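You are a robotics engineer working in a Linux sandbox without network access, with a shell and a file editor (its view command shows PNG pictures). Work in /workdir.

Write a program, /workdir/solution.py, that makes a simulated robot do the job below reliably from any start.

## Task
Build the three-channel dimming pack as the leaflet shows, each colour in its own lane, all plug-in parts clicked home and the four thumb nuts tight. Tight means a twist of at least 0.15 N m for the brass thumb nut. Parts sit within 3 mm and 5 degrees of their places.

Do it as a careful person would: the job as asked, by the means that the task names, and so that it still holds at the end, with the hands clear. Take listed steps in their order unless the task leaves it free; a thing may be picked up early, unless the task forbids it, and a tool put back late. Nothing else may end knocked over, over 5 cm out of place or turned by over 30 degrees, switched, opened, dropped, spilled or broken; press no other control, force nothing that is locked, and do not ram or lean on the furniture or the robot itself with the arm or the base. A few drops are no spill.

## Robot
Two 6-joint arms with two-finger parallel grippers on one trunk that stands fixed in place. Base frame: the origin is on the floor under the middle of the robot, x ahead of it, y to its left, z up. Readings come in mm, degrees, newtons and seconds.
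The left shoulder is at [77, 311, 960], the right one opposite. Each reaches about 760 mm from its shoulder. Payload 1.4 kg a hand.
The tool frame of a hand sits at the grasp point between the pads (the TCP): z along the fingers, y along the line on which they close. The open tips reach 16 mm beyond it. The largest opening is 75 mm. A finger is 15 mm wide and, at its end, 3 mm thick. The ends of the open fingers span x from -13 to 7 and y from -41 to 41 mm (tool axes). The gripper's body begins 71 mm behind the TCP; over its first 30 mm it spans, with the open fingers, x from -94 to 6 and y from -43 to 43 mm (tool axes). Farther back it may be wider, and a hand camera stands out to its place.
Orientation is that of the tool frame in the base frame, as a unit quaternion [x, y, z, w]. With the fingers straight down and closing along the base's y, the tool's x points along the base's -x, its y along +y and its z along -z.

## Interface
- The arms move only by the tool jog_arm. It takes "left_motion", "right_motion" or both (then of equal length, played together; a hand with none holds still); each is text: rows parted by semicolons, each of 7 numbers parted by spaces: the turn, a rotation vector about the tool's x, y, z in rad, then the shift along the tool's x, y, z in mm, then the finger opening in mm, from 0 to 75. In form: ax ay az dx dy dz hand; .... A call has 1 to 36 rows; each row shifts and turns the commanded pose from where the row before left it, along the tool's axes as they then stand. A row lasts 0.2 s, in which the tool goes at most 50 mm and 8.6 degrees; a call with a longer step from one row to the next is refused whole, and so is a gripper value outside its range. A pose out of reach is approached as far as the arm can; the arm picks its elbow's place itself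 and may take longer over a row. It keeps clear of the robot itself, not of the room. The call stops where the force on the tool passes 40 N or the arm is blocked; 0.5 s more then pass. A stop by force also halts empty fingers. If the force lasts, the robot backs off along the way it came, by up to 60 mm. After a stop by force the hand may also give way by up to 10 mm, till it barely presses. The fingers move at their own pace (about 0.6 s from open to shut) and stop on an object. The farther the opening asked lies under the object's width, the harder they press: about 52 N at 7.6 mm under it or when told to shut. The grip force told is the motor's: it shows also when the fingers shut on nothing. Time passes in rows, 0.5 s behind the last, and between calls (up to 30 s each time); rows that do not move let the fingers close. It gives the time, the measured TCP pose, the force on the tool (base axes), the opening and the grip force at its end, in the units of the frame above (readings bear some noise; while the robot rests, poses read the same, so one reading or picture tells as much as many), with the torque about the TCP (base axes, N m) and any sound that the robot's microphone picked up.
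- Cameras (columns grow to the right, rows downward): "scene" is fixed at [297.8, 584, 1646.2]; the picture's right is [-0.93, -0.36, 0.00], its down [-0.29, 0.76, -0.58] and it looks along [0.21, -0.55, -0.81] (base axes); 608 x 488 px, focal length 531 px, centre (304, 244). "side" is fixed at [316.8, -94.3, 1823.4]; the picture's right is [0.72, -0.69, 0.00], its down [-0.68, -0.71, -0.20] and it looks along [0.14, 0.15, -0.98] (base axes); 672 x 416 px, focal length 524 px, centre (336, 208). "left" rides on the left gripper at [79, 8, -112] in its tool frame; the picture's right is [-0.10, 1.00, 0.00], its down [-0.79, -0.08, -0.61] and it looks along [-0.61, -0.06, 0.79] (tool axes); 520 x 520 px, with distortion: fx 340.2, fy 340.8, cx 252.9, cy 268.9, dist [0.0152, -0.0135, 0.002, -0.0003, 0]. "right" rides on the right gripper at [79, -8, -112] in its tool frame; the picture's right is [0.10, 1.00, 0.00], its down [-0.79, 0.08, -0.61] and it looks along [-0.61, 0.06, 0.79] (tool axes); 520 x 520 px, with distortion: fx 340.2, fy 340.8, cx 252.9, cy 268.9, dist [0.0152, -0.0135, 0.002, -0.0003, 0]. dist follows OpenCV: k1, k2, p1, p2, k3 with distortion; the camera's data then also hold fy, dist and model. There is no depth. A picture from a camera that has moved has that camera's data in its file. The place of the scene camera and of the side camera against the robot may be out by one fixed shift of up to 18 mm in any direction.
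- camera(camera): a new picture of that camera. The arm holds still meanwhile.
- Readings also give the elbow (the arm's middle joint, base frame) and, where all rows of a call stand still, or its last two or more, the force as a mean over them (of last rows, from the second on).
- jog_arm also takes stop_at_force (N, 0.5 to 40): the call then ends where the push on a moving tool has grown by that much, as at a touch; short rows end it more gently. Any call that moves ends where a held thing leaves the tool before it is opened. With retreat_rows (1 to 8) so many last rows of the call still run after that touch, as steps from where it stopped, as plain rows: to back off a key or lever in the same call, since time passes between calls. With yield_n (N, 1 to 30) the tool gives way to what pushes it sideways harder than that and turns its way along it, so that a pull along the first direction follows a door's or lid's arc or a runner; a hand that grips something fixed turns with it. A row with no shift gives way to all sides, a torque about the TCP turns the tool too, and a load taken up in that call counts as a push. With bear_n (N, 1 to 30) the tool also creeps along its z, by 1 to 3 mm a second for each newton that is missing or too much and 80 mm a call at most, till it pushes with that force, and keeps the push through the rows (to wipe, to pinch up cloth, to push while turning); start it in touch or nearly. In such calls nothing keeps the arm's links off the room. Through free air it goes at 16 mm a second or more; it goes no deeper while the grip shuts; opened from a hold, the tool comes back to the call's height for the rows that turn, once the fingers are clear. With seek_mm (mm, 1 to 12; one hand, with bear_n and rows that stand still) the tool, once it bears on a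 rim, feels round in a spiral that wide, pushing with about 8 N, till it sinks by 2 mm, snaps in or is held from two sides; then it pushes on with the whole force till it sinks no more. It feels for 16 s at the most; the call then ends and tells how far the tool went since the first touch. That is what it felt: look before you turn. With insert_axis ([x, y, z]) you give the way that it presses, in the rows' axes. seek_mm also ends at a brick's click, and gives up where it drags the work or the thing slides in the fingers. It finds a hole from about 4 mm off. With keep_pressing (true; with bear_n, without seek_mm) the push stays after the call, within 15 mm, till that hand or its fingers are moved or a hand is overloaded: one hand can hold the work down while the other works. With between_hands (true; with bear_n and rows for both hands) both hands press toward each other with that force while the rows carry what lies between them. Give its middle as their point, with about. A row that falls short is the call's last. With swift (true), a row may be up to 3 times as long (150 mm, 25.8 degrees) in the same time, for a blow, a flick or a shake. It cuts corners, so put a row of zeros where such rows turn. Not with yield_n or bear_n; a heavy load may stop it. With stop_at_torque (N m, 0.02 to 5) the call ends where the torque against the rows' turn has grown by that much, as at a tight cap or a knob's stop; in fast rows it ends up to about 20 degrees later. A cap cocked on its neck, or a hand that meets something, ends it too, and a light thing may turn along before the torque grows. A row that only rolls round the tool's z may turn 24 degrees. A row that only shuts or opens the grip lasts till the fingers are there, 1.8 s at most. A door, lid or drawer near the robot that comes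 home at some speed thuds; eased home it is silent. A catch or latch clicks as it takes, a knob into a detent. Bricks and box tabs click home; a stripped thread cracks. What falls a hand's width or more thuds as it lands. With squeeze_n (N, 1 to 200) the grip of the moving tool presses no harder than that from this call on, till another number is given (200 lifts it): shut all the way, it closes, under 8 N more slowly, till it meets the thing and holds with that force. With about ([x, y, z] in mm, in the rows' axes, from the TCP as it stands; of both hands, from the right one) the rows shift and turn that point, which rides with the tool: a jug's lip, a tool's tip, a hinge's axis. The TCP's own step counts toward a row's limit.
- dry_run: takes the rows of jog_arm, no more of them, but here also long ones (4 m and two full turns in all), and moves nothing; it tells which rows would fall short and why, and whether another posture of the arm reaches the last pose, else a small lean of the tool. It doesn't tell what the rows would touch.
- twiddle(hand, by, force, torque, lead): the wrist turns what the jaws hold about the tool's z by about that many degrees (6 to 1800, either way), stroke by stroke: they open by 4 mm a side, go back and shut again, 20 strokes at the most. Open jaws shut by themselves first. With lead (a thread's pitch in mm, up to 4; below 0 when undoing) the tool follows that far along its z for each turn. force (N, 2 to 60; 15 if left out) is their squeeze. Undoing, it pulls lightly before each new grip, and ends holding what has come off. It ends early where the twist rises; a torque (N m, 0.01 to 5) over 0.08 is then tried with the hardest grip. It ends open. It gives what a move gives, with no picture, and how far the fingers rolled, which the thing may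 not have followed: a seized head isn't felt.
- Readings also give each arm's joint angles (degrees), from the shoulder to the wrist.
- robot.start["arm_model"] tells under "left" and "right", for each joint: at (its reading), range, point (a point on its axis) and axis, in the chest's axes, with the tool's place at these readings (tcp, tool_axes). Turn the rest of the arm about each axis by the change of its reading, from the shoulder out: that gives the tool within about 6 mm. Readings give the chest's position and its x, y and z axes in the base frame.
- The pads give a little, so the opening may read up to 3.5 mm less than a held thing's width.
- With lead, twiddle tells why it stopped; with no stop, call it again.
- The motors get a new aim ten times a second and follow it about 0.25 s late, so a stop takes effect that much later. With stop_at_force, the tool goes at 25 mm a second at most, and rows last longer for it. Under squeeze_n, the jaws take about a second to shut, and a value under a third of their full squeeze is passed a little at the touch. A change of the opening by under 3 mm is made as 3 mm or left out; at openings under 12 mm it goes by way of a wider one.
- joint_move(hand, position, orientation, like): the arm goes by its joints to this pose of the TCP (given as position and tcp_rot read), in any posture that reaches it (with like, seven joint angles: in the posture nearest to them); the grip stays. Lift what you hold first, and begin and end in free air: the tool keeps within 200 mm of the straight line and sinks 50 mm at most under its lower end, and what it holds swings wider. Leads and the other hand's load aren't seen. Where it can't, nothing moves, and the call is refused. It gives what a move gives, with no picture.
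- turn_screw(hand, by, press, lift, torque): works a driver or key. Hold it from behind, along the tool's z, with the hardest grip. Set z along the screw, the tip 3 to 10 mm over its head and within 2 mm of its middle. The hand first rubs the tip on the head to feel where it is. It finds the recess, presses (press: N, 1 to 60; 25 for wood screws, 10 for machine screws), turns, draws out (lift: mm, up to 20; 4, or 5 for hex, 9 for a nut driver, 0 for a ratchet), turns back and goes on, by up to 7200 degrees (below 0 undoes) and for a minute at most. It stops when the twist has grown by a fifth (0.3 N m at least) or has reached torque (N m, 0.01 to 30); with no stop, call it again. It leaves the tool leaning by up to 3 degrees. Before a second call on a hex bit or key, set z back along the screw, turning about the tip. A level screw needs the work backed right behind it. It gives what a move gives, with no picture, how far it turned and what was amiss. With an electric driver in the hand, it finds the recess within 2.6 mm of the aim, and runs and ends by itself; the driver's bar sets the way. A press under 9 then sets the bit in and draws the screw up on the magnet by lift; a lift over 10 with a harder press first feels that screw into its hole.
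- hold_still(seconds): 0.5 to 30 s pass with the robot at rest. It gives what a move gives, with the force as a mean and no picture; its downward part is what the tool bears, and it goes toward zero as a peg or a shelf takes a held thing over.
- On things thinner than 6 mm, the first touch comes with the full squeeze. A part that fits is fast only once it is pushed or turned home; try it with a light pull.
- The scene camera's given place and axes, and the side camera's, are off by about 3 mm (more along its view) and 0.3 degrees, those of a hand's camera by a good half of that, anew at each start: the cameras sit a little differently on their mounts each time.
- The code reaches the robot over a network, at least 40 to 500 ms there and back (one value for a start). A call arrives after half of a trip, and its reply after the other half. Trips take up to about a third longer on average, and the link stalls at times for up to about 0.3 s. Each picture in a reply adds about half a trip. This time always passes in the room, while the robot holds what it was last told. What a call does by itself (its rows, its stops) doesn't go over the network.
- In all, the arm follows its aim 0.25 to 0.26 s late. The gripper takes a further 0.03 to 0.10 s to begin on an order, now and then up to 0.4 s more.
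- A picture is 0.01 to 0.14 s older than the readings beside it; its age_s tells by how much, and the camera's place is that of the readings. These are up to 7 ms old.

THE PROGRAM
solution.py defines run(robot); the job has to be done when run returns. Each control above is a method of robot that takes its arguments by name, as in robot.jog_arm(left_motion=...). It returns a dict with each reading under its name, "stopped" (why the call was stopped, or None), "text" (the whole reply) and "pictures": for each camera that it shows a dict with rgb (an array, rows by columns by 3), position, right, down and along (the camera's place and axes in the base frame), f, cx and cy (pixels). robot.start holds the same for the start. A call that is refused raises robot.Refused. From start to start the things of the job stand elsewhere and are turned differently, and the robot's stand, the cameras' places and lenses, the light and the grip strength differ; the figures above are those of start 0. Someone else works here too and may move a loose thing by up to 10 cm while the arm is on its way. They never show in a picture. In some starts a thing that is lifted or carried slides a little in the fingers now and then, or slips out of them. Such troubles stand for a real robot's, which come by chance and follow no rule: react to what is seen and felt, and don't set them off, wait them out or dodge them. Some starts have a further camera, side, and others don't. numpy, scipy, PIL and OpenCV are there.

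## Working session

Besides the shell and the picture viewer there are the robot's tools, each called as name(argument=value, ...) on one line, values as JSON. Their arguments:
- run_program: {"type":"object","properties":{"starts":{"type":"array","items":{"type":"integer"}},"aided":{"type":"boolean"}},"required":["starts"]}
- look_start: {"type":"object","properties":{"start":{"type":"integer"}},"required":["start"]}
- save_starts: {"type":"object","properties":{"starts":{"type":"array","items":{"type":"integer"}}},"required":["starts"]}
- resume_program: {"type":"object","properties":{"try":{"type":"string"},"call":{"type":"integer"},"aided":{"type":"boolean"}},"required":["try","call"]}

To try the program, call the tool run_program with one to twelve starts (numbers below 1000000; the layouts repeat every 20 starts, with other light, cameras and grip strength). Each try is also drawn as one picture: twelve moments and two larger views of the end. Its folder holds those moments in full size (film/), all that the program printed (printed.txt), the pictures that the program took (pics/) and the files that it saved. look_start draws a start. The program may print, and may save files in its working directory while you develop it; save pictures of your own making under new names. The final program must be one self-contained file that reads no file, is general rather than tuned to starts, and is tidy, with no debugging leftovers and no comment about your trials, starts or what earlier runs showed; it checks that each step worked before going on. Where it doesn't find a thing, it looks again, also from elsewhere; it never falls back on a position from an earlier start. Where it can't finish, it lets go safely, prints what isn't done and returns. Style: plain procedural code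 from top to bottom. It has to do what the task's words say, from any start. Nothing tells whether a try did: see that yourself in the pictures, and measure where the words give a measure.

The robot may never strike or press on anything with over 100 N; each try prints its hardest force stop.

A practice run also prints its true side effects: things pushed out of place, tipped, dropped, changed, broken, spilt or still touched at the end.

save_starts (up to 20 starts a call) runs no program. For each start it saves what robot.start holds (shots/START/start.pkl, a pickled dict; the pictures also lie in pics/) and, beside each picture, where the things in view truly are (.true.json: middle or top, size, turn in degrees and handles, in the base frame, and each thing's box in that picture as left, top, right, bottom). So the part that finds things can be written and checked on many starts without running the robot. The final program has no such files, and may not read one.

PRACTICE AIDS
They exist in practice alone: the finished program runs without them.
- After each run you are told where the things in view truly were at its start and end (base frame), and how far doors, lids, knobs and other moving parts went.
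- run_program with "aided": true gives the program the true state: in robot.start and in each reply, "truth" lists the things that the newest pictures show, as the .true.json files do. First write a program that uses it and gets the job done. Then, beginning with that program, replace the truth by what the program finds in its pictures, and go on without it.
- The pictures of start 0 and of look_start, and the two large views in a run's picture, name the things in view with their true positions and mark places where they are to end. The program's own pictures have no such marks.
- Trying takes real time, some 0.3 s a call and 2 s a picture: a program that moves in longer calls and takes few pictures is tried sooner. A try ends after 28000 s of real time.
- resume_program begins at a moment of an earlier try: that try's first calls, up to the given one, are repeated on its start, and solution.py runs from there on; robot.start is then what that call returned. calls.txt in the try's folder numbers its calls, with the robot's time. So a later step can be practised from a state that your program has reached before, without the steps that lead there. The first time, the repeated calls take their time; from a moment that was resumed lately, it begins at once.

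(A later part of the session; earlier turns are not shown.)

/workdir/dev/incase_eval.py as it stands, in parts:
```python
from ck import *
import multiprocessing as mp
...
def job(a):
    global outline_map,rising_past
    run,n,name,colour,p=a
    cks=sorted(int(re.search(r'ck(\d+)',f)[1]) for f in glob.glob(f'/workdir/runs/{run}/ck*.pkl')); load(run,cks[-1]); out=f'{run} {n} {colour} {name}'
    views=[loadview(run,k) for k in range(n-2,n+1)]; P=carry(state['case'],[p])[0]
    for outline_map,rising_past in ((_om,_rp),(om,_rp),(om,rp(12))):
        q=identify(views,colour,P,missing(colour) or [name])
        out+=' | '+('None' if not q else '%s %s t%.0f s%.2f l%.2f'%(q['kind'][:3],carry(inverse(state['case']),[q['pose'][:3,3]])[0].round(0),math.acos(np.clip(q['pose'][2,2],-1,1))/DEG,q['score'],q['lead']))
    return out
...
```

```bash
cd /workdir && cat src/80_plug.py src/90_job.py
```

```text
# ---------------------------------------------------------------------------------------------------- plugging in

MOUTHS = dict(outlet=6.8, fuse=6.8, dimmer=6.8, lens=POST, knob=15.)
ASIDE, FINGERTIP, SHAFT_OPENING = 4.2, np.array([4.5, 0., 14.5]), 14.


def snapped():
    return 'snap' in state['sounds'] or 'click' in state['sounds']


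def rock(hand, point, force):
    """Bears down lightly and twists to and fro, so that a part finds its way past the chamfers."""
    joints, start = read_joints(hand), state[hand]['aim']
    push = deflection(hand, -UP, point)
    twist = np.linalg.solve(arm_jacobian(hand, joints, point), np.r_[0, 0, 0, 0, 0, DEG])
    loads = [(.3, 0), (.6, 0), (1, 1.5), (1, 3), (1, 0), (1, -3), (1, -1.5), (1, 2), (1, -1), (1, 0), (.5, 0)]
    play(hand, [start + share * force * push + angle * twist for share, angle in loads])


def press(hand, point, force):
    """Pushes straight down at a point and eases off again. Tells whether something has snapped home."""
    arm, push = state[hand], deflection(hand, -UP, point)
    rest = read_joints(hand) + arm['droop']
    full = rest + force * push
    play(hand, np.vstack([paced(hand, [arm['aim'], full], .6), full, paced(hand, [full, rest + 2 * push], .8)]))
    #D log('    press %.0f'%force,'J2 %.1f'%(force*push[1]/DEG),state['sounds'].strip())
    return snapped()


def press_home(hand, point, again):
    """Presses harder and harder, as far as the arm can keep it up; when it is done again, briefly beyond that."""
    most = min(38., 11.3 * DEG / abs(deflection(hand, -UP, point)[1]))
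    return any(press(hand, point, share * most) for share in ((1, 1.2, 1.4) if again else (.6, .8, 1)))


def relax(hand):
    """Takes the load off the arm, so that it stays where it is when the fingers open."""
    play(hand, paced(hand, [state[hand]['aim'], read_joints(hand) + state[hand]['droop']], .4))


def gauge_grip(hand, excess):
    """Corrects the held part's depth in the picture, which one view hardly tells, when it seems too high by so much."""
    part, tool = state[hand]['held'], tool_pose(hand)
    shift = along_sight(tool @ camera_mount(hand), tool @ part['grip'], -np.clip(excess, -7, 7))
    part['grip'] = inverse(tool) @ frame(shift) @ tool @ part['grip']
    return shift


def touch_mouth(hand, seat, seen, bias):
    """Sets the held part on the mouth of its seat, a little aside, to feel how deep it lies in the grip."""
    part = state[hand]['held']
    mouth = MOUTHS[part['kind']]
    sides = raised(seen, mouth) @ inverse(part['grip']) @ frame([[0, -ASIDE, 0], [0, ASIDE, 0]])
    side = sides[clearance(height_map(obstacles(), 4), sides, hand_points(part['gap'])).argmax()]
    come_down(hand, raised(side, 3.5), bias, 11.)
    off = sight_seat(hand, seat)[1]
    #D log('  TOUCH',part['kind'],off/U6,'excess %.1f'%(off[2]-mouth),'tool over aim %.1f'%(tool_pose(hand)[2,3]-side[2,3]))
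    if abs(off[:3] @ side[:3, 1]) > 2.3:
        gauge_grip(hand, off[2] - mouth)


def plug_in(plan):
    """Lowers the held part into its seat, feeling round for it if need be, and presses it until it snaps home."""
    hand, seat = plan['hand'], inverse(state['case']) @ plan['seat']
    part = state[hand]['held']
    mouth, presses, entered = MOUTHS[part['kind']], 0, False
    seen, bias = line_up(hand, seat, mouth + 3.5)
    touch_mouth(hand, seat, seen, bias)
    for attempt, aim in enumerate([np.zeros(3)] * 3 + [*circle(1.2, 0, count=7)[[0, 3, 6, 2, 5, 1, 4]]]):
        if snapped() or presses == 2:
            break
        goal = frame(aim) @ raised(seen, mouth + 3.5) @ inverse(part['grip'])
        if not state[hand]['anchored']:
            travel(hand, raised(goal, RUN_UP))
        come_down(hand, goal, bias, 9.)
        rock(hand, seen[:3, 3], 5.)
        if not snapped():
            seen, off = sight_seat(hand, seat)
            #D log('  LANDED',part['kind'],off/U6,'aim',aim[:2],'tips %.1f'%(carry(inverse(part['grip']),hand_points(part['gap']))[:,2].min()+KINDS[part['kind']]['size'][2]/2))
            if off[2] > mouth + .7:
                off[:3] += gauge_grip(hand, off[2] - mouth)
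            entered = off[2] < mouth - 1.2
            if entered or part['kind'] in SOCKETS and attempt % 4 == 3:
                press_home(hand, seen[:3, 3], presses > 0)
                presses += 1
            bias[:2] -= .6 * np.clip(off[:2] - aim[:2], -3, 3)
    #D log('  HOME' if snapped() else '  SHORT',part['kind'],step_between(seen,look(hand)['tool']@part['grip'])/U6)
    if snapped() or entered:
        relax(hand)
        part['fitted'] = snapped()
        let_go(hand, state['case'] @ seat, 7)
    if not part.get('fitted'):
        forget(part)
        raise Trouble(f'the {part["kind"]} did not go home')


def standing_in(name, colour, seat):
    """The part that most of some close views show standing in a seat, home or not; None if they don't."""
    point, shape, proud = (state['case'] @ seat)[:3, 3], KINDS[name]['shape'], MOUTHS[name] / 3
    views, heights = close_views(nearer_hand(point), point, ((-45, 25), (0, 10), (45, 25)), 230), []
    for view in views:
        seen = see_case(view) @ seat
        fit = fit_edges([view], shape, raised(seen, proud), spread((.6, .6, proud), 1.5), blockers_of(), (8, 3), 24)
        labels = labels_at(view, colour_labels(view), carry(fit['pose'], .6 * KINDS[name]['body']))
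        #D log('  SEAT',name,'match %.2f col %.2f'%(fit['match'],np.mean(labels == 1 + COLOURS.index(colour))),step_between(seen,fit['pose'])/U6)
        if fit['match'] > .55 and np.mean(labels == 1 + COLOURS.index(colour)) > .45:
            heights.append((fit['pose'] - seen)[2, 3])
    if len(heights) > len(views) / 2:
        pose = raised(state['case'] @ seat, np.median(heights))
        return dict(kind=name, colour=colour, shape=shape, pose=pose, resting=False, examined=True, score=1.)


def push_home(part, seat):
    """Presses with the fingertips on the top of a part that stands in its seat, until it snaps home."""
    gap, top = SHAFT_OPENING * (part['kind'] == 'dimmer'), KINDS[part['kind']]['body'][:, 2].max()
    yaws, tilts = (grid.ravel() * DEG for grid in np.meshgrid(np.arange(-180, 180, 15), np.arange(4, 25, 4)))
    touches, tops = seat @ frame(top * UP, tool_turn(yaws, tilts)) @ frame(-FINGERTIP), height_map(obstacles([part]))
    scores = {hand: ease_at_seat(hand, state['case'] @ touches, gap, tops, True) for hand in HANDS}
    hand = max(HANDS, key=lambda hand: scores[hand].max())
    if scores[hand].max() < NO / 2:
        raise Trouble(f'the {part["kind"]} cannot be pushed home')
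    touch = touches[scores[hand].argmax()]
    #D log('  PUSH',brief(part),hand,tiltyaw(state['case']@touch))
    take_turn(hand)
    travel(hand, raised(state['case'] @ touch, APPROACH), gap)
    touch = see_case(look(hand)) @ touch
    creep(hand, raised(touch, APPROACH), 1.5)
    creep(hand, raised(touch, max((part['pose'] - state['case'] @ seat)[2, 3], 2.) + 1), .8)
    #D look(hand)
    home = any(press_home(hand, carry(touch, [FINGERTIP])[0], again) for again in (False, True))
    #D log('  PUSHED',home,step_between(touch,look(hand)['tool'])/U6)
    relax(hand)
    rise(hand)
    if not home:
        raise Trouble(f'the {part["kind"]} did not go home')
    part.update(fitted=True, pose=state['case'] @ seat)


# ---------------------------------------------------------------------------------------------------- the job

TIME_LIMIT = 10000.


def move_aside(part):
    """Moves a part to a free place. Tells whether anything has changed."""
    known = part.get('examined')
    part = look_closely(part)
    plan = part and plan_aside(part)
    #D log('aside',plan and (plan['hand'],plan['width'],'%.1f'%plan['score'],tiltyaw(part['pose']@plan['turned']@plan['grasp']),tiltyaw(plan['release']@plan['grasp']),carry(inverse(state['station']),[plan['rest'][:3,3]])[0]))
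    if plan:
        pick(part, plan)
        set_down(plan)
    return bool(plan) or not known


def neighbours(part, within):
    """Loose parts that lie close to a part, the nearest first."""
    distances = [(np.linalg.norm((other['pose'] - part['pose'])[:2, 3]), k) for k, other in enumerate(state['parts'])
                 if other is not part and other['kind'] != 'plate' and not other.get('fitted')]
    return [state['parts'][k] for distance, k in sorted(distances) if distance < within]


def covering(part):
    return [other for other in neighbours(part, 26) if other['pose'][2, 3] > part['pose'][2, 3] + 8]


def in_case(part):
    """Whether a part lies in the case or on its plate."""
    return (np.abs(carry(inverse(state['case']), [part['pose'][:3, 3]])[0, :2]) < (64, 114)).all()


def fetch(name, colour, seat):
    """Takes up a part in a grip with which it can be fitted, after regrasps if need be. Gives the plan for that."""
    for _ in range(9):
        if not loose(parts_of(name, colour)) or len(state['parts']) < state['counted']:
            search()
        goal = state['case'] @ seat
        choices = sorted(loose(parts_of(name, colour)), key=lambda part: (
            not in_case(part), part.get('blocked', 0), bool(covering(part)), not part.get('staged'),
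            apart(part['pose'], goal)))
        if not choices:
            raise Trouble(f'no {colour} {name} was found')
        part = look_closely(choices[0])
        if not part or part['kind'] != name or any(move_aside(other) for other in covering(part)):
            continue
        plan = plan_move(part, goal)
        #D log('plan',brief(part),plan and (plan['hand'],float(plan['width']),'%.1f'%plan['score'],tiltyaw(part['pose']@plan['turned']@plan['grasp']),tiltyaw(plan.get('seat',plan.get('release'))@plan['grasp']),'seat' in plan))
        if not plan:
            part['blocked'] = part.get('blocked', 0) + 1
            crowd = [part, *neighbours(part, 75)]
            if not any(move_aside(other) for other in (crowd if part['blocked'] == 1 else reversed(crowd))):
                part['examined'] = False
                break
            continue
        pick(part, plan)
        if 'seat' in plan:
            return plan
        set_down(plan)
    raise Trouble(f'no {colour} {name} could be taken up')


def fit_part(name, colour, seat):
    """Fits a part. One that has gone missing in a setback may stand in its seat, and then needs only a push."""
    if not state['setbacks']:
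        state['sounds'] = ''
    elif name in MOUTHS and name in missing(colour) and not fitted_at(seat):
        part = standing_in(name, colour, seat)
        if part:
            state['parts'].append(part)
            push_home(part, seat)
    if name == 'plate' and not fitted_at(seat):
        fit_plate()
    elif not fitted_at(seat):
        (start_nut if name == 'nut' else plug_in)(fetch(name, colour, seat))
    if name == 'nut' and not fitted_at(seat).get('tight'):
        run_down(fitted_at(seat), seat)


def leaflet():
    """The parts in the leaflet's order, each with its colour and its seat on the case."""
    lanes, top = list(zip(LANES, LANE_COLOURS)), RIM + 3
    alike = {'outlet': 'white', 'fuse': 'yellow'}
    modules = [(name, alike.get(name, colour), frame([x, y, KINDS[name]['size'][2] / 2]))
               for name, (x, *_) in SOCKETS.items() for y, colour in lanes]
    nuts = [('nut', 'yellow', frame([x, y, top + 8.5])) for x, y in STUDS]
    lenses = [('lens', colour, frame([SOCKETS['fuse'][0], y, top + 4])) for y, colour in lanes]
    knobs = [('knob', colour, frame([SOCKETS['dimmer'][0], y, top + 10])) for y, colour in lanes]
    return [*modules, ('plate', 'black', PLATE_SEAT), *nuts, *lenses, *knobs]


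def free_hands():
    """Puts down what a hand still holds, unless it has snapped home, opens the fingers and lifts the hands clear."""
    for hand in HANDS:
        part = state[hand].get('held')
        if part and abs(reading(hand, 'finger_gap') - part['gap']) < 3 and not snapped():
            set_down(plan_putting_away(hand))
        state[hand].pop('held', None)
        set_gap(hand, reading(hand, 'finger_gap') + OPENING, squeeze_n=FULL_GRIP)
        rise(hand)


def withdraw():
    free_hands()
    for hand in HANDS:
        park(hand)


def persist(step, *arguments):
    """Carries out a step and tells whether it worked. After trouble it frees the hands and tries again."""
    for state['setbacks'] in range(7 if step is withdraw or state['reply']['clock'] < TIME_LIMIT else 0):
        try:
            if state['setbacks']:
                free_hands()
            if state['setbacks'] and state['counted'] and step is not withdraw:
                refind_case()
            step(*arguments)
            return True
        except (Trouble, ValueError, state['robot'].Refused) as trouble:
            print(f'Setback: {trouble}')
            #D log('TROUBLE',trouble); checkpoint('trouble')
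    return False


def run(robot):
    begin(robot)
    steps = leaflet()
    if persist(locate_case) and all(persist(calibrate, hand) for hand in HANDS) and persist(search):
        persist(draw_case_near)
        state['reserved'] = []
        while steps and persist(fit_part, *steps[0]):
            steps.pop(0)
        if not steps and not persist(put_case_back):
            print('Not done: sliding the pack back to where the case stood')
    if not persist(withdraw):
        print('Not done: moving the hands clear')
    print('Not done: ' + ', '.join(f'{colour} {name}' for name, colour, _ in steps) if steps else 'The pack is built.')
```

```bash
cd /workdir && cat src/65_find.py src/68_stock.py
```

```text
# ---------------------------------------------------------------------------------------------------- recognising parts

HIDDEN = 9
OUTWARD = circle(1, 0, count=16)[:, :2]
LIES = np.array([about(2, yaw * DEG) @ Rotation.align_vectors([UP], [unit(np.array(up, float))])[0].as_matrix()
                 for up in itertools.product((0, 1), (0, 1), (1, 0, -1)) if any(up) for yaw in range(0, 360, 30)])


def colour_labels(view):
    """For each pixel 1 + the index of its colour, 0 for mat and wood, or HIDDEN where the hand is."""
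    if 'labels' not in view:
        red, green, blue = np.moveaxis(view['image'] / np.float32(state[view['hand']]['grey']) + .025, -1, 0)
        warm, cool = np.log(red / green), np.log(blue / green)
        pale = (cool - warm < -.2) & (green > .3) | (green > 1.27)
        masks = dict(white=(cool > -.38) & (np.abs(warm - .11) < .14) & pale,
                     yellow=(cool < np.maximum(-.3 - 1.25 * warm, -.85)) & (warm > -.15), blue=cool > .2,
                     red=warm > .25 - .8 * np.minimum(cool, 0), green=(warm < -.2) & (cool < .08))
        view['labels'] = np.zeros(warm.shape, np.uint8)
        for colour, mask in masks.items():
            mask = cv2.medianBlur(np.uint8(mask), 3)
            for way, size in ((cv2.MORPH_OPEN, 5 if colour == 'white' else 3), (cv2.MORPH_CLOSE, 3)):
                mask = cv2.morphologyEx(mask, way, np.ones((size, size)))
            view['labels'][mask > 0] = 1 + COLOURS.index(colour)
        paint_out(view, view['labels'], [(gripper_shape(round(view['gap']))['solids'], view['tool'])], 3)
    return view['labels']


def paint_out(view, labels, things, margin):
    """Marks the (solids, pose) things, and so many pixels round them, as hidden."""
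    for solids, pose in things:
        for points in solids:
            points = carry(pose, points)
            if ((points - view['camera'][:3, 3]) @ view['camera'][:3, 2]).min() > 5:
                outline = cv2.convexHull(np.clip(project(view, points), -3000, 3000).round().astype(np.int32))
                cv2.fillConvexPoly(labels, outline, HIDDEN)
                cv2.polylines(labels, [outline], True, HIDDEN, 2 * margin + 1)
    return labels


def labels_at(view, labels, points):
    pixels = project(view, points).round().astype(int)
    inside = ((pixels > 1) & (pixels < np.array(labels.shape[::-1]) - 2)).all(-1)
    return np.where(inside, labels[pixels[..., 1] * inside, pixels[..., 0] * inside], HIDDEN)


def outline_map(view, colour, others):
    """Signed distance to the outline of a colour's patches, its slopes, and where something else may hide it."""
    labels = paint_out(view, colour_labels(view).copy(), others, 0)
    own = np.uint8(labels == 1 + COLOURS.index(colour))
    hidden = cv2.dilate(np.uint8((labels > 0) & (own == 0)), np.ones((5, 5)))
    hidden[[0, 1, -2, -1]] = hidden[:, [0, 1, -2, -1]] = 1
    for outline in cv2.findContours(own, cv2.RETR_CCOMP, cv2.CHAIN_APPROX_SIMPLE)[0]:
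        if cv2.contourArea(outline) < 500:
            cv2.fillPoly(own, [outline], 1)
    outside, inside = (np.minimum(cv2.distanceTransform(mask, cv2.DIST_L2, 5), 99) for mask in (1 - own, own))
    distance = cv2.GaussianBlur(outside - inside + own - .5, (0, 0), 1)
    return np.dstack([distance, *np.gradient(distance)[::-1], np.float32(hidden)])


def outline_evidence(view, outlines, body, poses, shifts):
    """For points round the silhouette at each pose: how a step moves them, their distances and their weights."""
    corners = carry(poses, body)
    tips = np.take_along_axis(corners, (project(view, corners) @ OUTWARD.T).argmax(1)[..., None], 1)
    points = np.concatenate([(tips * share + np.roll(tips, 1, 1) * (1 - share)) for share in (.2, .5, .8)], 1)
    lengths = np.tile(np.linalg.norm(tips - np.roll(tips, 1, 1), axis=-1) + 2, 3)
    local = carry(inverse(view['camera']), points + shifts[:, None])
    found = sample(outlines, project(view, points + shifts[:, None]))
    slopes, depths = found[..., 1:3], local[..., 2:]
    pull = np.concatenate([slopes, -(slopes * local[..., :2]).sum(-1, keepdims=True) / depths], -1)
    pull = pull * view['focal'][0] / depths @ view['camera'][:3, :3].T
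    moves = np.concatenate([pull, np.cross(points - poses[:, None, :3, 3], pull)], -1)
    return moves, found[..., 0], (found[..., 3] < .5) * lengths / lengths.sum(1, keepdims=True)


def fit_outlines(views, maps, body, poses, prior):
    """Slides many poses of a convex body onto the outlines. Gives poses, each view's shifts and misfits, best first."""
    start, shifts = poses, np.zeros((len(poses), len(views), 3))
    firmness = np.diag(np.r_[np.zeros(6), np.full(3 * len(views), VIEW_SHIFT ** -2 if len(views) > 1 else 1e4)])
    firmness[:6, :6] = np.linalg.inv(prior)
    for stage, blur in enumerate((16, 12, 9, 7, 5, 4, 3, 3, 2.5, 2, 2, 1.5, 1.5, 1.5)):
        found = [outline_evidence(view, maps[k], body, poses, shifts[:, k]) for k, view in enumerate(views)]
        moves = np.concatenate([np.concatenate([move, np.kron(np.arange(len(views)) == k, move[..., :3])], -1)
                                for k, (move, *_) in enumerate(found)], 1)
        errors, seen = (np.concatenate([entry[column] for entry in found], 1) for column in (1, 2))
        nearness = 1 / (1 + (errors / blur) ** 2)
        misfit = .5 + (seen * (.5 - nearness)).sum(1) / len(views) + .004 * (shifts ** 2).sum(-1).mean(1)
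        weighted = np.swapaxes(moves * (40 * seen * nearness ** 2 / blur ** 2)[..., None], 1, 2)
        home = np.hstack([step_between(poses, start), -shifts.reshape(len(poses), -1)])
        damping = np.diag(np.r_[np.zeros(3), np.full(3, 1e4 if stage < 2 else 4), np.zeros(3 * len(views))])
        wanted = (home @ firmness)[..., None] - weighted @ errors[..., None]
        steps = np.linalg.solve(weighted @ moves + firmness + damping, wanted)[..., 0]
        poses, shifts = nudged(poses, steps[:, :6]), shifts + steps[:, 6:].reshape(shifts.shape)
        order = np.argsort(misfit)[:None if stage < 5 else 50]
        poses, shifts, start = poses[order], shifts[order], start[order]
    return poses, shifts, misfit[order]


def shifted(views, shifts):
    return [dict(view, camera=frame(-shift) @ view['camera'], tool=frame(-shift) @ view['tool'])
            for view, shift in zip(views, shifts)]


def common_shift(views, point, shifts):
    """The one shift that best stands for the views' own, which count only across their lines of sight."""
    sights = unit(np.array([view['camera'][:3, 3] for view in views]) - point)
    across = np.eye(3) - .97 * sights[:, :, None] * sights[:, None]
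    return np.linalg.solve(across.sum(0), (across @ shifts[..., None]).sum(0))[:, 0]


def mark_evidence(views, name, pose, blockers):
    """From -1 to 1: whether the kind's marks show where the pose puts them. 0 where no view faces them."""
    votes, weights = [0.], [.15]
    for view, mark in itertools.product(views, KINDS[name]['marks']):
        spot = carry(pose, [mark])
        facing = unit(view['camera'][:3, 3] - spot[0]) @ pose[:3, 2] * np.sign(mark[2])
        if facing > .2 and in_sight(view, spot, blockers)[0]:
            face = [0, 0, np.clip(mark[2], -12 if name == 'dimmer' else -99, 12 if name == 'dimmer' else 99)]
            around = face + circle(1, 0, count=12) * np.where(KINDS[name]['round'], 5.5, KINDS[name]['size'] / 2 - 2.5)
            plain = np.median(np.log(sample(view['image'], project(view, carry(pose, around))) + 8), 0)
            near = np.log(sample(view['image'], project(view, carry(pose, mark + circle(.8, 0, count=6)))) + 8)
            votes.append(np.clip((np.abs(near - plain).max() - .42) / .2, -1, 1))
            weights.append(min(facing, .5) ** 2 * 4)
    return float(np.dot(votes, weights) / sum(weights))


def boss_evidence(views, pose, blockers):
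    """From -1 to 1: whether a level nut's top is as plain, or as broken by the boss, as the pose has it."""
    face, contrasts = pose[:3, 3] + np.vstack([circle(radius, 4.5, count=24) for radius in (6, 8, 10)]), []
    for view in views:
        seen = in_sight(view, face, blockers)
        if abs(pose[2, 2]) > .93 and seen.mean() > .6:
            shades = np.log(sample(view['image'], project(view, face))[seen].sum(-1) + 20)
            contrasts.append(np.ptp(np.percentile(shades, (8, 92))))
    return float(np.clip((.29 - min(contrasts, default=.29)) / .12, -1, 1) * np.sign(pose[2, 2]))


def ground_under(point):
    """Height of the mat or the table under a point."""
    local = carry(inverse(state['station']), [point])[0, :2]
    on_mat = ((local > MAT[:, :2].min(0)) & (local < MAT[:, :2].max(0))).all()
    return BOARD_Z - (MAT_DROP if on_mat else TABLE_DROP)


def levelled(name, pose, within=math.pi / 2):
    """The pose with a face, or a round body's side, made level; None if it leans more than that."""
    up = pose[2, :3]
    if KINDS[name]['round'] and abs(up[2]) < .7:
        target = unit(up * [1, 1, 0])
    else:
        target = np.sign(up) * (np.arange(3) == np.abs(up).argmax())
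    if up @ target <= math.cos(within):
        return None
    axis = np.cross(target, up)
    return pose @ frame(turn=rotation(unit(axis) * math.asin(np.linalg.norm(axis))))


def same_lie(name, first, second):
    alike = np.abs((first[:3, :3] * second[:3, :3]).sum(0)) > .94
    return first[:3, 2] @ second[:3, 2] > .94 and (KINDS[name]['round'] or alike.all()) and apart(first, second) < 6


def blockers_of(part=None):
    return [(CASE, state['case'])] + [(other['shape'], other['pose']) for other in state['parts'] if other is not part]


def blockers_near(point, part=None):
    return [(shape, pose) for shape, pose in blockers_of(part)
            if np.linalg.norm(pose[:3, 3] - point) < np.abs(shape['corners']).max() + 80]


def rising_past(blockers, point):
    """The solids of the blockers that reach about as high as a point, with their poses."""
    return [([points for points in shape['solids'] if carry(pose, points)[:, 2].max() > point[2] - 5], pose)
            for shape, pose in blockers]


def identify(views, colour, point, names):
    """The likeliest part of that colour near the point, as a dict with its kind, pose and score."""
    views = sorted((view for view in views if labels_at(view, colour_labels(view), point) != HIDDEN),
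                   key=lambda view: np.linalg.norm(view['camera'][:3, 3] - point))[:6]
    if len(views) < 2:
        return None
    others = blockers_near(point)
    maps = [outline_map(view, colour, rising_past(others, point)) for view in views]
    options = []
    for name in names:
        kept, fits = [], fit_outlines(views, maps, KINDS[name]['body'], frame(point, LIES), spread(10, 40))
        for pose, shifts, misfit in zip(*fits):
            if len(kept) < 8 and not any(same_lie(name, pose, other) for *_, other in kept):
                kept.append((misfit, name, shifts, pose))
        options += kept
    options.sort(key=lambda option: option[0])
    found = []
    for misfit, name, shifts, pose in [option for option in options if option[0] < options[0][0] + .15][:8]:
        shape, level = KINDS[name]['shape'], levelled(name, pose, 12 * DEG)
        for start, lean in [(pose, 4)] + ([] if level is None else [(level, .3)]):
            fit = fit_edges(shifted(views, shifts), shape, start, spread(1, (lean, lean, 3)), others, (3, 2.5), 6)
            aligned = shifted(views, shifts + fit['shifts'])
            marks = mark_evidence(aligned, name, fit['pose'], others)
            if name == 'nut':
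                marks += boss_evidence(aligned, fit['pose'], others)
            placed = frame(common_shift(views, point, shifts + fit['shifts'])) @ fit['pose']
            sunk = ground_under(placed[:3, 3]) - carry(placed, shape['corners'])[:, 2].min()
            resting = lean < 1 and -4 < sunk < 7
            placed = raised(placed, max(.5 * sunk * resting, sunk - 1))
            found.append(dict(kind=name, colour=colour, shape=shape, pose=placed, resting=resting,
                              #D marks=marks, misfit=misfit, match=fit['match'], sunk=sunk,
                              score=fit['match'] - misfit + .15 * marks + .06 * resting - .02 * max(sunk - 4, 0)))
    best = max(found, key=lambda part: part['score'])
    rivals = [part for part in found if part['kind'] != best['kind'] or part['pose'][:3, 2] @ best['pose'][:3, 2] < .8]
    return dict(best, lead=best['score'] - max((part['score'] for part in rivals), default=-1))


def strange_spots(views, grid, known, open_floor=True):
    """Points of a grid, with their colours, where the views agree on something not yet known. Clearest first."""
    points = grid.reshape(-1, 3)
    votes = np.zeros((HIDDEN + 1, len(points)), np.float32)
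    for view in views:
        labels = paint_out(view, colour_labels(view).copy(), known, 4)
        votes[labels_at(view, labels, points), np.arange(len(points))] += 1
    spots = []
    for index, colour in enumerate(COLOURS):
        share = open_floor * (votes[index + 1] / (votes[:HIDDEN].sum(0) + .7)).reshape(grid.shape[:3])
        share = cv2.GaussianBlur(share, (0, 0), .8).ravel() * bool(missing(colour))
        places, share = points[share > .42], share[share > .42]
        while len(places):
            middle = places[share.argmax()]
            for _ in range(4):
                near = np.linalg.norm(places - middle, axis=1) < (13 if colour == 'yellow' else 20)
                middle = np.average(places[near], 0, (share[near] - .4) ** 2)
            spots.append((share.max() + near.sum() / 500, colour, middle))
            far = np.linalg.norm((places - middle)[:, :2], axis=1) > (17 if colour == 'yellow' else 25)
            rest = far & (share < share.max())
            places, share = places[rest], share[rest]
    return [spot[1:] for spot in sorted(spots, key=lambda spot: -spot[0])]


def lattice(xs, ys, zs):
    return np.stack(np.meshgrid(np.arange(*xs, 4.), np.arange(*ys, 4.), zs, indexing='ij'), -1)


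def spots_on_table(views):
    grid = lattice((-244, 230), (-500, 500), np.array([5, 16, 25, 34]) - TABLE_DROP)
    open_floor = (grid[..., 0] < 132) | (np.abs(grid[..., 1] + 10) > 255) & (grid[..., 1] < 430)
    known = [([block(136, 236, -MAT_DROP, RIM)], state['case'])] + obstacles()[3:]
    return strange_spots(views, carry(state['station'], grid), known, open_floor)


def spots_in_case(views):
    heights = np.array([8, 16]) + RIM + 3 if fitted_at(PLATE_SEAT) else np.array([7, 15, 23, 31, 39])
    grid = carry(state['case'], lattice((-68, 69), (-116, 117), heights))
    return strange_spots(views, grid, rising_past(blockers_of(), grid[0, 0, 0]))


# ---------------------------------------------------------------------------------------------------- keeping stock

QUANTITIES = dict(outlet=3, fuse=3, dimmer=1, nut=4, lens=1, knob=1)


def parts_of(name, colour=None):
    return [part for part in state['parts'] if part['kind'] == name and colour in (None, part['colour'])]


def loose(parts):
    return [part for part in parts if not part.get('fitted')]


def fitted_at(seat):
    """The part that has been fitted at a seat of the case, or None."""
    place = state['case'] @ seat
    return next((part for part in state['parts'] if part.get('fitted') and apart(part['pose'], place) < 3), None)


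def forget(part):
    state['parts'] = [other for other in state['parts'] if other is not part]


def kinds_in(colour):
    return [name for name in KINDS if colour in KINDS[name]['colours']]


def missing(colour):
    """The kinds of which a part of this colour has not been found."""
    return [name for name in kinds_in(colour) if len(parts_of(name, colour)) < QUANTITIES[name]]


def forget_the_moved(views):
    """Forgets the loose parts whose places show empty in more than one close view."""
    for part in loose(state['parts']):
        close = [view for view in views if apart(view['camera'], part['pose']) < 380]
        if part['kind'] in KINDS and close:
            points, others = carry(part['pose'], .5 * KINDS[part['kind']]['body']), blockers_of(part)
            seen = np.concatenate([labels_at(view, colour_labels(view), points)[in_sight(view, points, others)]
                                   for view in close])
            if (seen != HIDDEN).sum() > max(1.6 * len(points), 12 * (seen == 1 + COLOURS.index(part['colour'])).sum()):
                #D log('  GONE',brief(part))
                forget(part)


def nearer_hand(point):
    return min(HANDS, key=lambda hand: np.linalg.norm(SHOULDER[hand] - point))


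def close_views(hand, point, angles=((-55, 40), (0, 10), (55, 40)), distance=195):
    take_turn(hand)
    heading = bearing(hand, point)
    views = [look_at(hand, point, heading + turn * DEG, slant * DEG, distance) for turn, slant in angles]
    return [view for view in views if view]


def examine(colour, point, names):
    """Identifies a part from close by, with more views of its top where it could lie either way."""
    hand = nearer_hand(point)
    views = close_views(hand, point)
    forget_the_moved(views)
    part = identify(views, colour, point, names)
    for turn in (0, 180, 90, 270):
        if not part or part['score'] < -.15 or part['lead'] > .1 and part['score'] > .3:
            break
        top = part['pose'][:3, 2]
        view = look_at(hand, part['pose'][:3, 3], math.atan2(-top[1], -top[0]) + turn * DEG, 55 * DEG, 195)
        views += [view] if view else []
        part = identify(views, colour, part['pose'][:3, 3], names) or part
    #D log('  examined',part and brief(part),len(views),'views')
    return dict(part, examined=True) if part and part['score'] > 0 else None


def look_closely(part):
    """What a close look makes of a part that is only roughly known; None if nothing is there."""
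    if part.get('examined'):
        return part
    forget(part)
    colour = part['colour']
    names = [name for name in kinds_in(colour) if name in missing(colour) or loose(parts_of(name, colour))]
    found = examine(colour, part['pose'][:3, 3], [part['kind']] if part.get('staged') else names)
    if found and found['kind'] not in missing(colour):
        surplus = loose(parts_of(found['kind'], colour))
        forget(min(surplus, key=lambda other: (other.get('examined', False), other['score'])))
    if found:
        state['parts'].append(dict(part, **found))
        return state['parts'][-1]


def take_stock(views, spots):
    """Adds the parts that are not known yet and lie at one of the spots."""
    for closely in (False, True):
        for colour, point in spots(views)[:12 if closely else 40]:
            taken = any(np.linalg.norm(part['pose'][:3, 3] - point) < 13 for part in state['parts'])
            names = missing(colour)
            if names and not taken:
                part = examine(colour, point, names) if closely else identify(views, colour, point, names)
                if part and (closely or part['score'] > .25 and (part['lead'] > .1 or part['kind'] != 'dimmer')):
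                    state['parts'].append(part)
                    #D log('  found',brief(part))
        if not any(map(missing, COLOURS)):
            return


def guess_plate(view):
    """Poses that the plate may have, judged by its red and blue rings."""
    eye, rings, guesses = view['camera'][:3, 3], {'red': [], 'blue': []}, []
    for colour in rings:
        mask = np.uint8(colour_labels(view) == 1 + COLOURS.index(colour))
        for outline in cv2.findContours(mask, cv2.RETR_LIST, cv2.CHAIN_APPROX_NONE)[0]:
            points = on_level(view, outline[:, 0], BOARD_Z + 15)
            radii = np.linalg.norm(points - points.mean(0), axis=1)
            if 13 < radii.mean() < 26 and radii.std() < 2.5:
                rings[colour].append(points.mean(0))
    for red, blue in itertools.product(*rings.values()):
        if 100 < np.linalg.norm(red - blue) < 155:
            middle = eye + ((red + blue) / 2 - eye) * 2 * LANES[0] / np.linalg.norm(red - blue)
            guesses.append(frame(middle, about(2, math.atan2(blue[0] - red[0], red[1] - blue[1]))) @ frame([35, 0, 0]))
    return guesses


def find_plate(views):
    fits = [fit_edges([view], PLATE, guess, prior, (), reaches, tries) for view in views for guess in guess_plate(view)
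            for prior, reaches, tries in ((spread(4, 1), (10, 4, 2.5), 30), (spread(8, (6, 10, 2)), (24, 6, 2.5), 150))]
    fit = max(fits, key=lambda fit: fit['match'] * min(fit['count'] / 300, 1), default=None)
    if fit and fit['match'] > .5:
        state['parts'].append(dict(kind='plate', colour='black', shape=PLATE, pose=fit['pose'], resting=False))
        state['rack'] = state['rack'] or [carry(inverse(state['station']) @ fit['pose'], block(132, 232, -20, -3))]
        #D log('  found',brief(state['parts'][-1]),fit['match'],fit['count'])


def survey(hand, spots):
    take_turn(hand)
    views = []
    for x, y, turn, slant in spots:
        point = carry(state['station'], [[x, y, -MAT_DROP]])[0]
        views.append(look_at(hand, point, bearing(hand, point) + turn * DEG, slant * DEG, 300))
    return [view for view in views if view]


def search():
    """Looks over the whole mat with both hands, and into the case if something is still missing then."""
    near, far = ((-165, -45, 25), (-165, 45, 25), (-70, 0, 5)), ((50, -35, 30), (50, 35, 30))
    views = survey('right', [(x, y, turn, slant) for y in (-330, -170) for x, turn, slant in near + far[:1]])
    views += survey('left', [(x, y, turn, slant) for y in (0, 170, 340) for x, turn, slant in near + far * (y > 0)])
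    if not parts_of('plate'):
        find_plate(views)
    forget_the_moved(views)
    take_stock(views, spots_on_table)
    if state['counted'] and (any(map(missing, COLOURS)) or not parts_of('plate')):
        middle = state['case'][:3, 3]
        views = close_views(nearer_hand(middle), middle, ((-60, 25), (0, 5), (0, 35), (60, 25)), 290)
        if not parts_of('plate'):
            find_plate(views)
        take_stock(views, spots_in_case)
    state['counted'] = len(state['parts'])
```

```bash
cd /workdir && cat src/88_case.py dev/x7.py dev/x6.py dev/hooks.py dev/ck.py
```

```text
# ---------------------------------------------------------------------------------------------------- moving the case

WORKING_X, LONGEST_PULL, WALL, WALL_OPENING = 410., 140., 2.7, 20.
SLIDE = np.array([1., 1., 0., 0., 0., 90.])


def views_around(point):
    """Views of a point from both hands, and then of the whole table."""
    for hand in sorted(HANDS, key=lambda hand: hand != nearer_hand(point)):
        for angles, distance in (((0, 15), 290), ((45, 25), 340), ((-45, 25), 400)):
            yield from close_views(hand, point, [angles], distance)
    yield from table_views()


def refind_case():
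    """Looks for the case where it was last seen, and wherever else a view suggests."""
    last = state['case']
    for view in views_around(last[:3, 3]):
        if fitted_at(PLATE_SEAT):
            guesses = [guess @ inverse(PLATE_SEAT) for guess in guess_plate(view)]
        else:
            guesses = guess_case(view)
        for guess in (last, *guesses):
            move_case(guess)
            try:
                return see_case(view)
            except Trouble:
                move_case(last)
    raise Trouble('the case was not found again')


def clear_the_way(distance):
    """Moves aside whatever lies where the case is to be drawn."""
    lane = [([block(distance + 30, 266, -TABLE_DROP, 0, -distance / 2 - 66)], state['case'])]
    state['reserved'] = lane
    for _ in range(14):
        if len(state['parts']) < state['counted']:
            search()
        tops = height_map(lane, 0)
        in_the_way = [part for part in loose(state['parts']) if part['kind'] != 'plate'
                      and clearance(tops, part['pose'], part['shape']['corners']) < 100]
        if not in_the_way:
            return
        if not any(move_aside(part) for part in sorted(in_the_way, key=lambda part: -part['pose'][2, 3])):
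            break
    raise Trouble('the way for the case could not be cleared')


def slide(hand, grasp, goal, lift):
    """Takes the gripped case to a goal in short steps, while the grip holds, leaning into the way as hard as needed.

    A turn counts as the way that it makes at the lever in SLIDE. A lifting force takes some of the case's weight
    off the mat; it is lessened whenever the tool rides up.
    """
    arm, start, gap = state[hand], tool_pose(hand), reading(hand, 'finger_gap')
    whole = step_between(start, goal @ grasp)
    length, way = np.linalg.norm(whole * SLIDE), unit(whole * SLIDE) * SLIDE
    done, force, stops = 0., 3., 0
    while done < length - 2 and force < 26 and stops < 4:
        wanted = min(done + 16, length + 4)
        ahead = nudged(start, whole * wanted / length)
        leaning = deflection(hand, force * way[:3] + lift * UP, ahead[:3, 3], force * way[3:])
        ran = play(hand, paced(hand, [arm['aim'], readings_for(hand, ahead) + arm['droop'] + leaning], .3))
        if reading(hand, 'finger_gap') < gap - 4 or 'left the tool' in state['reply']['text']:
            break
        move_case(tool_pose(hand) @ inverse(grasp))
        done, before = step_between(start, tool_pose(hand)) @ way, done
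        force += .12 * (wanted - done) + (done - before < 2) if ran else -1
        lift = max(lift - .4 * np.clip((tool_pose(hand) - ahead)[2, 3] - 6, 0, 5), 0.)
        stops += not ran
        #D log('    drag %.0f of %.0f F %.1f L %.1f'%(done,length,force,lift),step_between(ahead,tool_pose(hand))/U6)
    relax(hand)


def astray(goal):
    return np.linalg.norm(step_between(state['case'], goal) * SLIDE) > 25


def haul(hand, grasp, width, goal, lift):
    """Closes the hovering hand on the case, or on the plate on it, and slides it to a goal."""
    creep(hand, state['case'] @ grasp, 1.)
    if abs(set_gap(hand, 0.) - width) > 4:
        raise Trouble('the fingers missed the case')
    #D log('    shut',reading(hand,'finger_gap'))
    slide(hand, grasp, goal, lift)
    set_gap(hand, reading(hand, 'finger_gap') + WALL_OPENING - WALL)
    rise(hand)
    refind_case()
    #D log('HAULED',step_between(goal,state['case'])/U6)
    if astray(goal):
        raise Trouble('the case did not follow')


def draw_case_near():
    """Takes the case by its near wall and draws it to where the arms can press firmly."""
    drawn = -carry(inverse(state['station']), [state['case'][:3, 3]])[0, 0]
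    distance = min(state['case'][0, 3] - WORKING_X, LONGEST_PULL - drawn)
    if distance < 15:
        return
    clear_the_way(distance)
    refind_case()
    turns = np.vstack([tool_turn(yaw * DEG, np.arange(0, 43, 3) * DEG) for yaw in (90, -90)])
    grasps = frame([WALL / 2 - 66, 0, RIM - 7], turns) @ frame(-PINCH)
    start, end, tops = state['case'], state['case'] @ frame([-distance, 0, 0]), height_map(obstacles(), 1)
    scores = {hand: ease(hand, start @ grasps, WALL_OPENING, tops) + ease(hand, end @ grasps, WALL_OPENING, None)
              for hand in HANDS}
    hand = max(HANDS, key=lambda hand: scores[hand].max())
    if scores[hand].max() < NO / 2:
        raise Trouble('the case is out of reach')
    grasp = grasps[scores[hand].argmax()]
    #D log('pinch',hand,tiltyaw(start@grasp),distance)
    take_turn(hand)
    travel(hand, raised(start @ grasp, APPROACH), WALL_OPENING)
    haul(hand, grasp, WALL, end, 3.)


def put_case_back():
    """Takes the finished pack by its handles and slides it to where the case stood."""
    if not astray(state['station']):
        return
    refind_case()
    plan = plate_grasp(fitted_at(PLATE_SEAT), state['station'] @ PLATE_SEAT, state['parts'])
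    hand, grasp = plan['hand'], PLATE_SEAT @ plan['grasp']
    take_turn(hand)
    travel(hand, raised(state['case'] @ grasp, APPROACH), 75.)
    creep(hand, raised(see_case(look(hand)) @ grasp, APPROACH), 1.5)
    haul(hand, grasp, HANDLE_SPAN, state['station'], 9.)


TIME_LIMIT = 7000.
INJ=dict(mode=None,count=0)
_fit_part=fit_part
def fit_part(name,colour,seat):
    if not state['setbacks']:
        INJ['mode']=None
        if name in MOUTHS:
            k=list(MOUTHS).index(name)
            if abs(seat[1,3]-LANES[(START+k)%3])<1: INJ['mode']=['short','lost','lost','pushfail'][(START+k)%4]; log('INJECT',name,INJ['mode'])
    return _fit_part(name,colour,seat)
fit_part.__name__='fit_part'
_press_home=press_home
def press_home(hand,point,again):
    held=state[hand].get('held')
    if INJ['mode']=='lost' and held:
        INJ['mode']=None; relax(hand); set_gap(hand,held['gap']+7); raise Trouble('injected loss')
    if INJ['mode'] in ('short','pushfail') and held:
        if again: INJ['mode']='pushfail2' if INJ['mode']=='pushfail' else None
        return False
    if INJ['mode']=='pushfail2' and not held:
        if again: INJ['mode']=None
        return False
    return _press_home(hand,point,again)
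_slide=slide
def slide(hand,grasp,goal,lift):
    if fitted_at(PLATE_SEAT) and not state['setbacks'] and np.linalg.norm(step_between(state['case'],goal)[:3])>80:
        log('INJECT slide'); _slide(hand,grasp,nudged(state['case'],step_between(state['case'],goal)*.25),lift)
        if START%2: move_case(goal)
        return
    return _slide(hand,grasp,goal,lift)
import resource
TIME_LIMIT = 4200.
_persist=persist
def persist(step,*a):
    c=DBG['calls']; ok=_persist(step,*a)
    if DBG['calls']>c: checkpoint(('DONE ' if ok else 'FAILED ')+step.__name__+' '+' '.join(x for x in a if isinstance(x,str))+' rss %d cpu %.0f'%(resource.getrusage(resource.RUSAGE_SELF).ru_maxrss/1024,time.process_time()))
    if step is calibrate: log('case',state['numbers'][42:],'tips',len(state[a[0]]['tips']),np.array(state[a[0]]['terms'][12:15]),'sightings',len(state[a[0]]['sightings']))
    return ok
def run(robot):
    robot=Counting(robot); steps=leaflet()
    try:
        if not resume(robot):
            DBG['tag']='cal'; begin(robot)
            if not (persist(locate_case) and all(persist(calibrate, hand) for hand in HANDS)): return
        else:
            free_hands()
        DBG['tag']='work'
        if not state['counted']: persist(search)
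        if not any(p.get('fitted') for p in state['parts']): persist(draw_case_near)
        state['reserved']=[]
        while steps and persist(fit_part, *steps[0]): steps.pop(0)
        if not steps: persist(put_case_back)
        log('ALL DONE' if not steps else 'NOT DONE %d'%len(steps))
    except Exception: log('CRASH',traceback.format_exc()); checkpoint('crash'); return
    persist(withdraw)
import pickle, os, sys, time, traceback
np.set_printoptions(precision=2,suppress=True,linewidth=220)
U6=np.array([1,1,1,DEG,DEG,DEG])
START=int(os.getcwd().split('start')[-1].split('_')[0]) if 'start' in os.getcwd() else 0
DBG=dict(n=0,tag='',calls=0)
class Counting:
    def __init__(s,robot): s.r=robot; s.start=robot.start; s.Refused=robot.Refused
    def __getattr__(s,name):
        f=getattr(s.r,name)
        def g(*a,**k):
            DBG['calls']+=1; r=f(*a,**k)
            if name!='camera':
                t=r['text']; snd=[l for l in t.split('\n') if any(w in l.lower() for w in ('sound','heard','click','thud','crack','microphone'))]
                snd+=[l[:200] for l in t.split('\n') if 'out of reach' in l]
                if snd or r['stopped']: log('  !!',name,r['stopped'],snd)
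            return r
        return g
def look(camera):
    r=state['robot'].camera(camera=camera); state['sounds']+=r['text'].partition('heard:')[2]; p=r['pictures'][camera]; v=make_view(p,camera if camera in HANDS else None); DBG['n']+=1; v['n']=DBG['n']
    q=dict(p); q['rgb']=cv2.imencode('.png',p['rgb'])[1]
    slim=lambda x:x and {k:w for k,w in x.items() if k!='shape'}
    extra=dict(parts=[slim(x) for x in state['parts']],held=slim(state[camera].get('held')),grey=state[camera].get('grey'),doubt=state.get('doubt'),numbers=state['numbers']) if v['hand'] else None
    pickle.dump(dict(p=q,hand=v['hand'],gap=v.get('gap'),joints=v.get('joints'),tag=DBG['tag'],extra=extra,terms=state[camera]['terms'] if v['hand'] else None,mount=state[camera]['mount'] if v['hand'] else None,case=state.get('case'),clock=state['reply']['clock']),open(f"v{DBG['n']:04d}.pkl",'wb'))
    return v
def shape_of(part): return PLATE if part['kind']=='plate' else KINDS[part['kind']]['shape']
def checkpoint(name=''):
    S={k:v for k,v in state.items() if k!='robot' and not isinstance(k,tuple)}; S['reply']={k:v for k,v in state['reply'].items() if k!='pictures'}
    pickle.dump((S,dict(DBG)),open(f"ck{DBG['calls']}.pkl",'wb')); log('CK',DBG['calls'],name)
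def resume(robot):
    """True if the try is a resumed one; the state is then loaded."""
    if robot.start.get('clock',1)==0: return False
    run,call=open('/workdir/tmp/resume.txt').read().split()
    S,D=pickle.load(open(f'/workdir/runs/{run}/ck{call}.pkl','rb')); state.clear(); state.update(S); DBG.update(D); state['robot']=robot
    for p in state['parts']+[state[h]['held'] for h in HANDS if state[h].get('held')]: p['shape']=shape_of(p)
    return True
_log=open('log.txt','a',buffering=1)
def log(*a): print(f"[{state['reply'].get('clock',0):.0f} c{DBG['calls']} v{DBG['n']}]",*a,file=_log)
def tiltyaw(T): return 't%.0f y%.0f'%(math.asin(np.clip(T[2,0],-1,1))/DEG*-1, math.atan2(-T[0,1],T[1,1])/DEG)
def brief(p): return f"{p['colour']} {p['kind']} {carry(inverse(state['case']),[p['pose'][:3,3]])[0].round(1)} tilt {math.acos(np.clip(p['pose'][2,2],-1,1))/DEG:.0f}"+''.join(f' {k} {p[k]:.2f}' for k in ('score','lead','marks','sunk') if k in p)
_resume=resume
def resume(robot):
    ok=_resume(robot)
    if ok: state.setdefault('station',state['case']); state.setdefault('sounds','')
    return ok
"""Loads the program with a checkpoint's state."""
import sys,pickle,os,re,time,glob
sys.path.insert(0,'/workdir/dev'); import build
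exec(compile(re.sub(r'(?m)^ *#D .*\n','',build.source()),'solution','exec'))
np.set_printoptions(precision=2,suppress=True,linewidth=200)
U6=np.array([1,1,1,DEG,DEG,DEG])
def shape_of(part): return PLATE if part['kind']=='plate' else KINDS[part['kind']]['shape']
def tiltyaw(T): return 't%.0f y%.0f'%(math.asin(np.clip(T[2,0],-1,1))/DEG*-1, math.atan2(-T[0,1],T[1,1])/DEG)
def load(run,call):
    S,D=pickle.load(open(f'/workdir/runs/{run}/ck{call}.pkl','rb')); state.clear(); state.update(S)
    for p in state['parts']+[state[h]['held'] for h in HANDS if state[h].get('held')]: p['shape']=shape_of(p)
def loadview(run,n):
    """A saved view, with the state of that moment."""
    d=pickle.load(open(f'/workdir/runs/{run}/v{n:04d}.pkl','rb')); p=dict(d['p']); p['rgb']=cv2.imdecode(p['rgb'],1); h=d['hand']; x=d['extra']
    state.setdefault(h,{}).update(terms=d['terms'],mount=d['mount'],grey=x['grey'],held=x['held'] and dict(x['held'],shape=shape_of(x['held'])))
    state.update(case=d['case'],parts=[dict(q,shape=shape_of(q)) for q in x['parts']],numbers=x['numbers'])
    v=make_view(p); v.update(hand=h,joints=d['joints'],gap=d['gap']); place_view(v); return v
```

```bash
cd /workdir/dev && sed -i 's/^from ck import \*$/from ck import *\nimport ck/; s/    global outline_map,rising_past$//; s/for outline_map,rising_past in/for ck.outline_map,ck.rising_past in/' incase_eval.py && time timeout 560 python3 incase_eval.py 2>&1 | cut -c1-220
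```

```text
start221 171 white outlet | out [ 38. -61.  21.] t1 s0.64 l0.14 | out [ 38. -61.  22.] t1 s0.57 l0.05 | out [ 38. -61.  22.] t1 s0.57 l0.05
start221 212 yellow fuse | fus [ 0. 61. 14.] t1 s0.67 l0.12 | fus [ 0. 61. 14.] t1 s0.80 l0.11 | fus [ 1. 61. 14.] t1 s0.64 l0.11
start222 138 white outlet | out [38. 63. 22.] t2 s0.67 l0.15 | out [38. 63. 22.] t2 s0.75 l0.15 | out [38. 63. 22.] t2 s0.75 l0.15
start222 236 yellow fuse | fus [ 2.  3. 13.] t89 s-0.14 l0.03 | fus [ 3. -0. 15.] t1 s0.42 l0.10 | fus [ 3. -0. 15.] t1 s0.42 l0.10
start223 104 white outlet | out [37.  0. 23.] t1 s0.50 l0.02 | out [37.  0. 23.] t1 s0.55 l0.02 | out [37.  0. 23.] t1 s0.55 l0.02
start223 215 yellow fuse | fus [  2. -62.   8.] t92 s-0.13 l0.09 | fus [  1. -61.  14.] t1 s0.48 l0.11 | fus [  1. -61.  14.] t1 s0.48 l0.11
start223 353 red dimmer | dim [-37.  62.  22.] t17 s-0.16 l0.00 | dim [-36.  58.  14.] t12 s0.08 l0.16 | dim [-36.  64.  23.] t180 s0.39 l0.00
start224 103 white outlet | out [ 36. -63.  23.] t1 s0.49 l0.02 | out [ 36. -63.  23.] t1 s0.63 l0.10 | out [ 36. -63.  23.] t1 s0.63 l0.10
start224 165 yellow fuse | fus [-0. 62. 15.] t0 s0.55 l0.13 | fus [-0. 62. 15.] t0 s0.69 l0.12 | fus [-0. 62. 16.] t0 s0.44 l0.02
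start225 152 white outlet | out [36. 62. 21.] t2 s0.68 l0.15 | out [36. 62. 21.] t3 s0.77 l0.15 | out [36. 62. 21.] t3 s0.77 l0.15
start225 352 yellow fuse | fus [-7. -2. 44.] t67 s-0.10 l0.05 | fus [-2.  0. 37.] t29 s-0.15 l0.05 | fus [-4. -1. 42.] t53 s-0.09 l0.07
start226 146 white outlet | out [36.  0. 22.] t1 s0.68 l0.15 | out [36.  0. 22.] t2 s0.71 l0.14 | out [36.  0. 22.] t2 s0.71 l0.14
start226 260 yellow fuse | fus [  0. -63.  15.] t1 s0.53 l0.10 | fus [  0. -63.  15.] t1 s0.65 l0.09 | fus [  0. -63.  15.] t1 s0.47 l0.08
start226 321 red dimmer | dim [-39.  68.  18.] t1 s-0.10 l0.01 | dim [-39.  67.  20.] t76 s-0.07 l0.05 | dim [-39.  67.  20.] t76 s-0.07 l0.05
start227 96 white outlet | out [ 36. -63.  21.] t1 s0.68 l0.10 | out [ 36. -63.  21.] t1 s0.85 l0.12 | out [ 36. -63.  21.] t1 s0.85 l0.12
start227 137 yellow fuse | fus [ 5. 65.  8.] t70 s-0.14 l0.10 | fus [ 1. 62. 15.] t0 s0.63 l0.11 | fus [ 0. 62. 15.] t89 s0.30 l0.17
start228 67 white outlet | out [36. 63. 22.] t1 s0.69 l0.13 | out [36. 63. 22.] t1 s0.69 l0.14 | out [36. 63. 22.] t1 s0.69 l0.14
start229 139 white outlet | out [38. -0. 20.] t1 s0.79 l0.14 | out [38. -0. 20.] t1 s0.81 l0.15 | out [38. -0. 20.] t1 s0.81 l0.15
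start229 261 yellow fuse | fus [  1. -62.  15.] t1 s0.68 l0.10 | fus [  1. -62.  15.] t1 s0.78 l0.10 | fus [  1. -62.  15.] t1 s0.53 l0.09
start229 285 red dimmer | dim [-34.  62.  22.] t163 s-0.17 l0.02 | dim [-33.  64.  16.] t137 s-0.05 l0.03 | dim [-33.  64.  16.] t137 s-0.05 l0.03
start230 167 white outlet | out [ 39. -63.  21.] t0 s0.66 l0.11 | out [ 39. -63.  21.] t0 s0.70 l0.14 | out [ 39. -63.  21.] t0 s0.70 l0.14
start230 202 yellow fuse | fus [ 2. 63. 14.] t1 s0.34 l0.03 | fus [ 2. 65. 14.] t1 s0.47 l0.11 | fus [ 2. 63. 14.] t1 s0.39 l0.12
start231 73 white outlet | out [37. 64. 22.] t0 s0.67 l0.12 | out [37. 64. 22.] t0 s0.83 l0.13 | out [37. 64. 22.] t0 s0.83 l0.13
start231 151 yellow fuse | fus [1. 3. 6.] t41 s-0.07 l0.02 | fus [ 0. -1. 15.] t0 s0.57 l0.12 | fus [ 0. -1. 15.] t0 s0.57 l0.12
start240 73 white outlet | out [35. 63. 21.] t0 s0.59 l0.14 | out [35. 63. 21.] t0 s0.77 l0.14 | out [35. 63. 21.] t0 s0.77 l0.14
start140 249 blue dimmer | dim [-39. -58.  20.] t22 s0.24 l0.08 | dim [-39. -59.  21.] t30 s-0.03 l0.00 | dim [-39. -59.  21.] t30 s-0.03 l0.00
real	0m11.061s
user	0m21.155s
sys	0m0.401s
```

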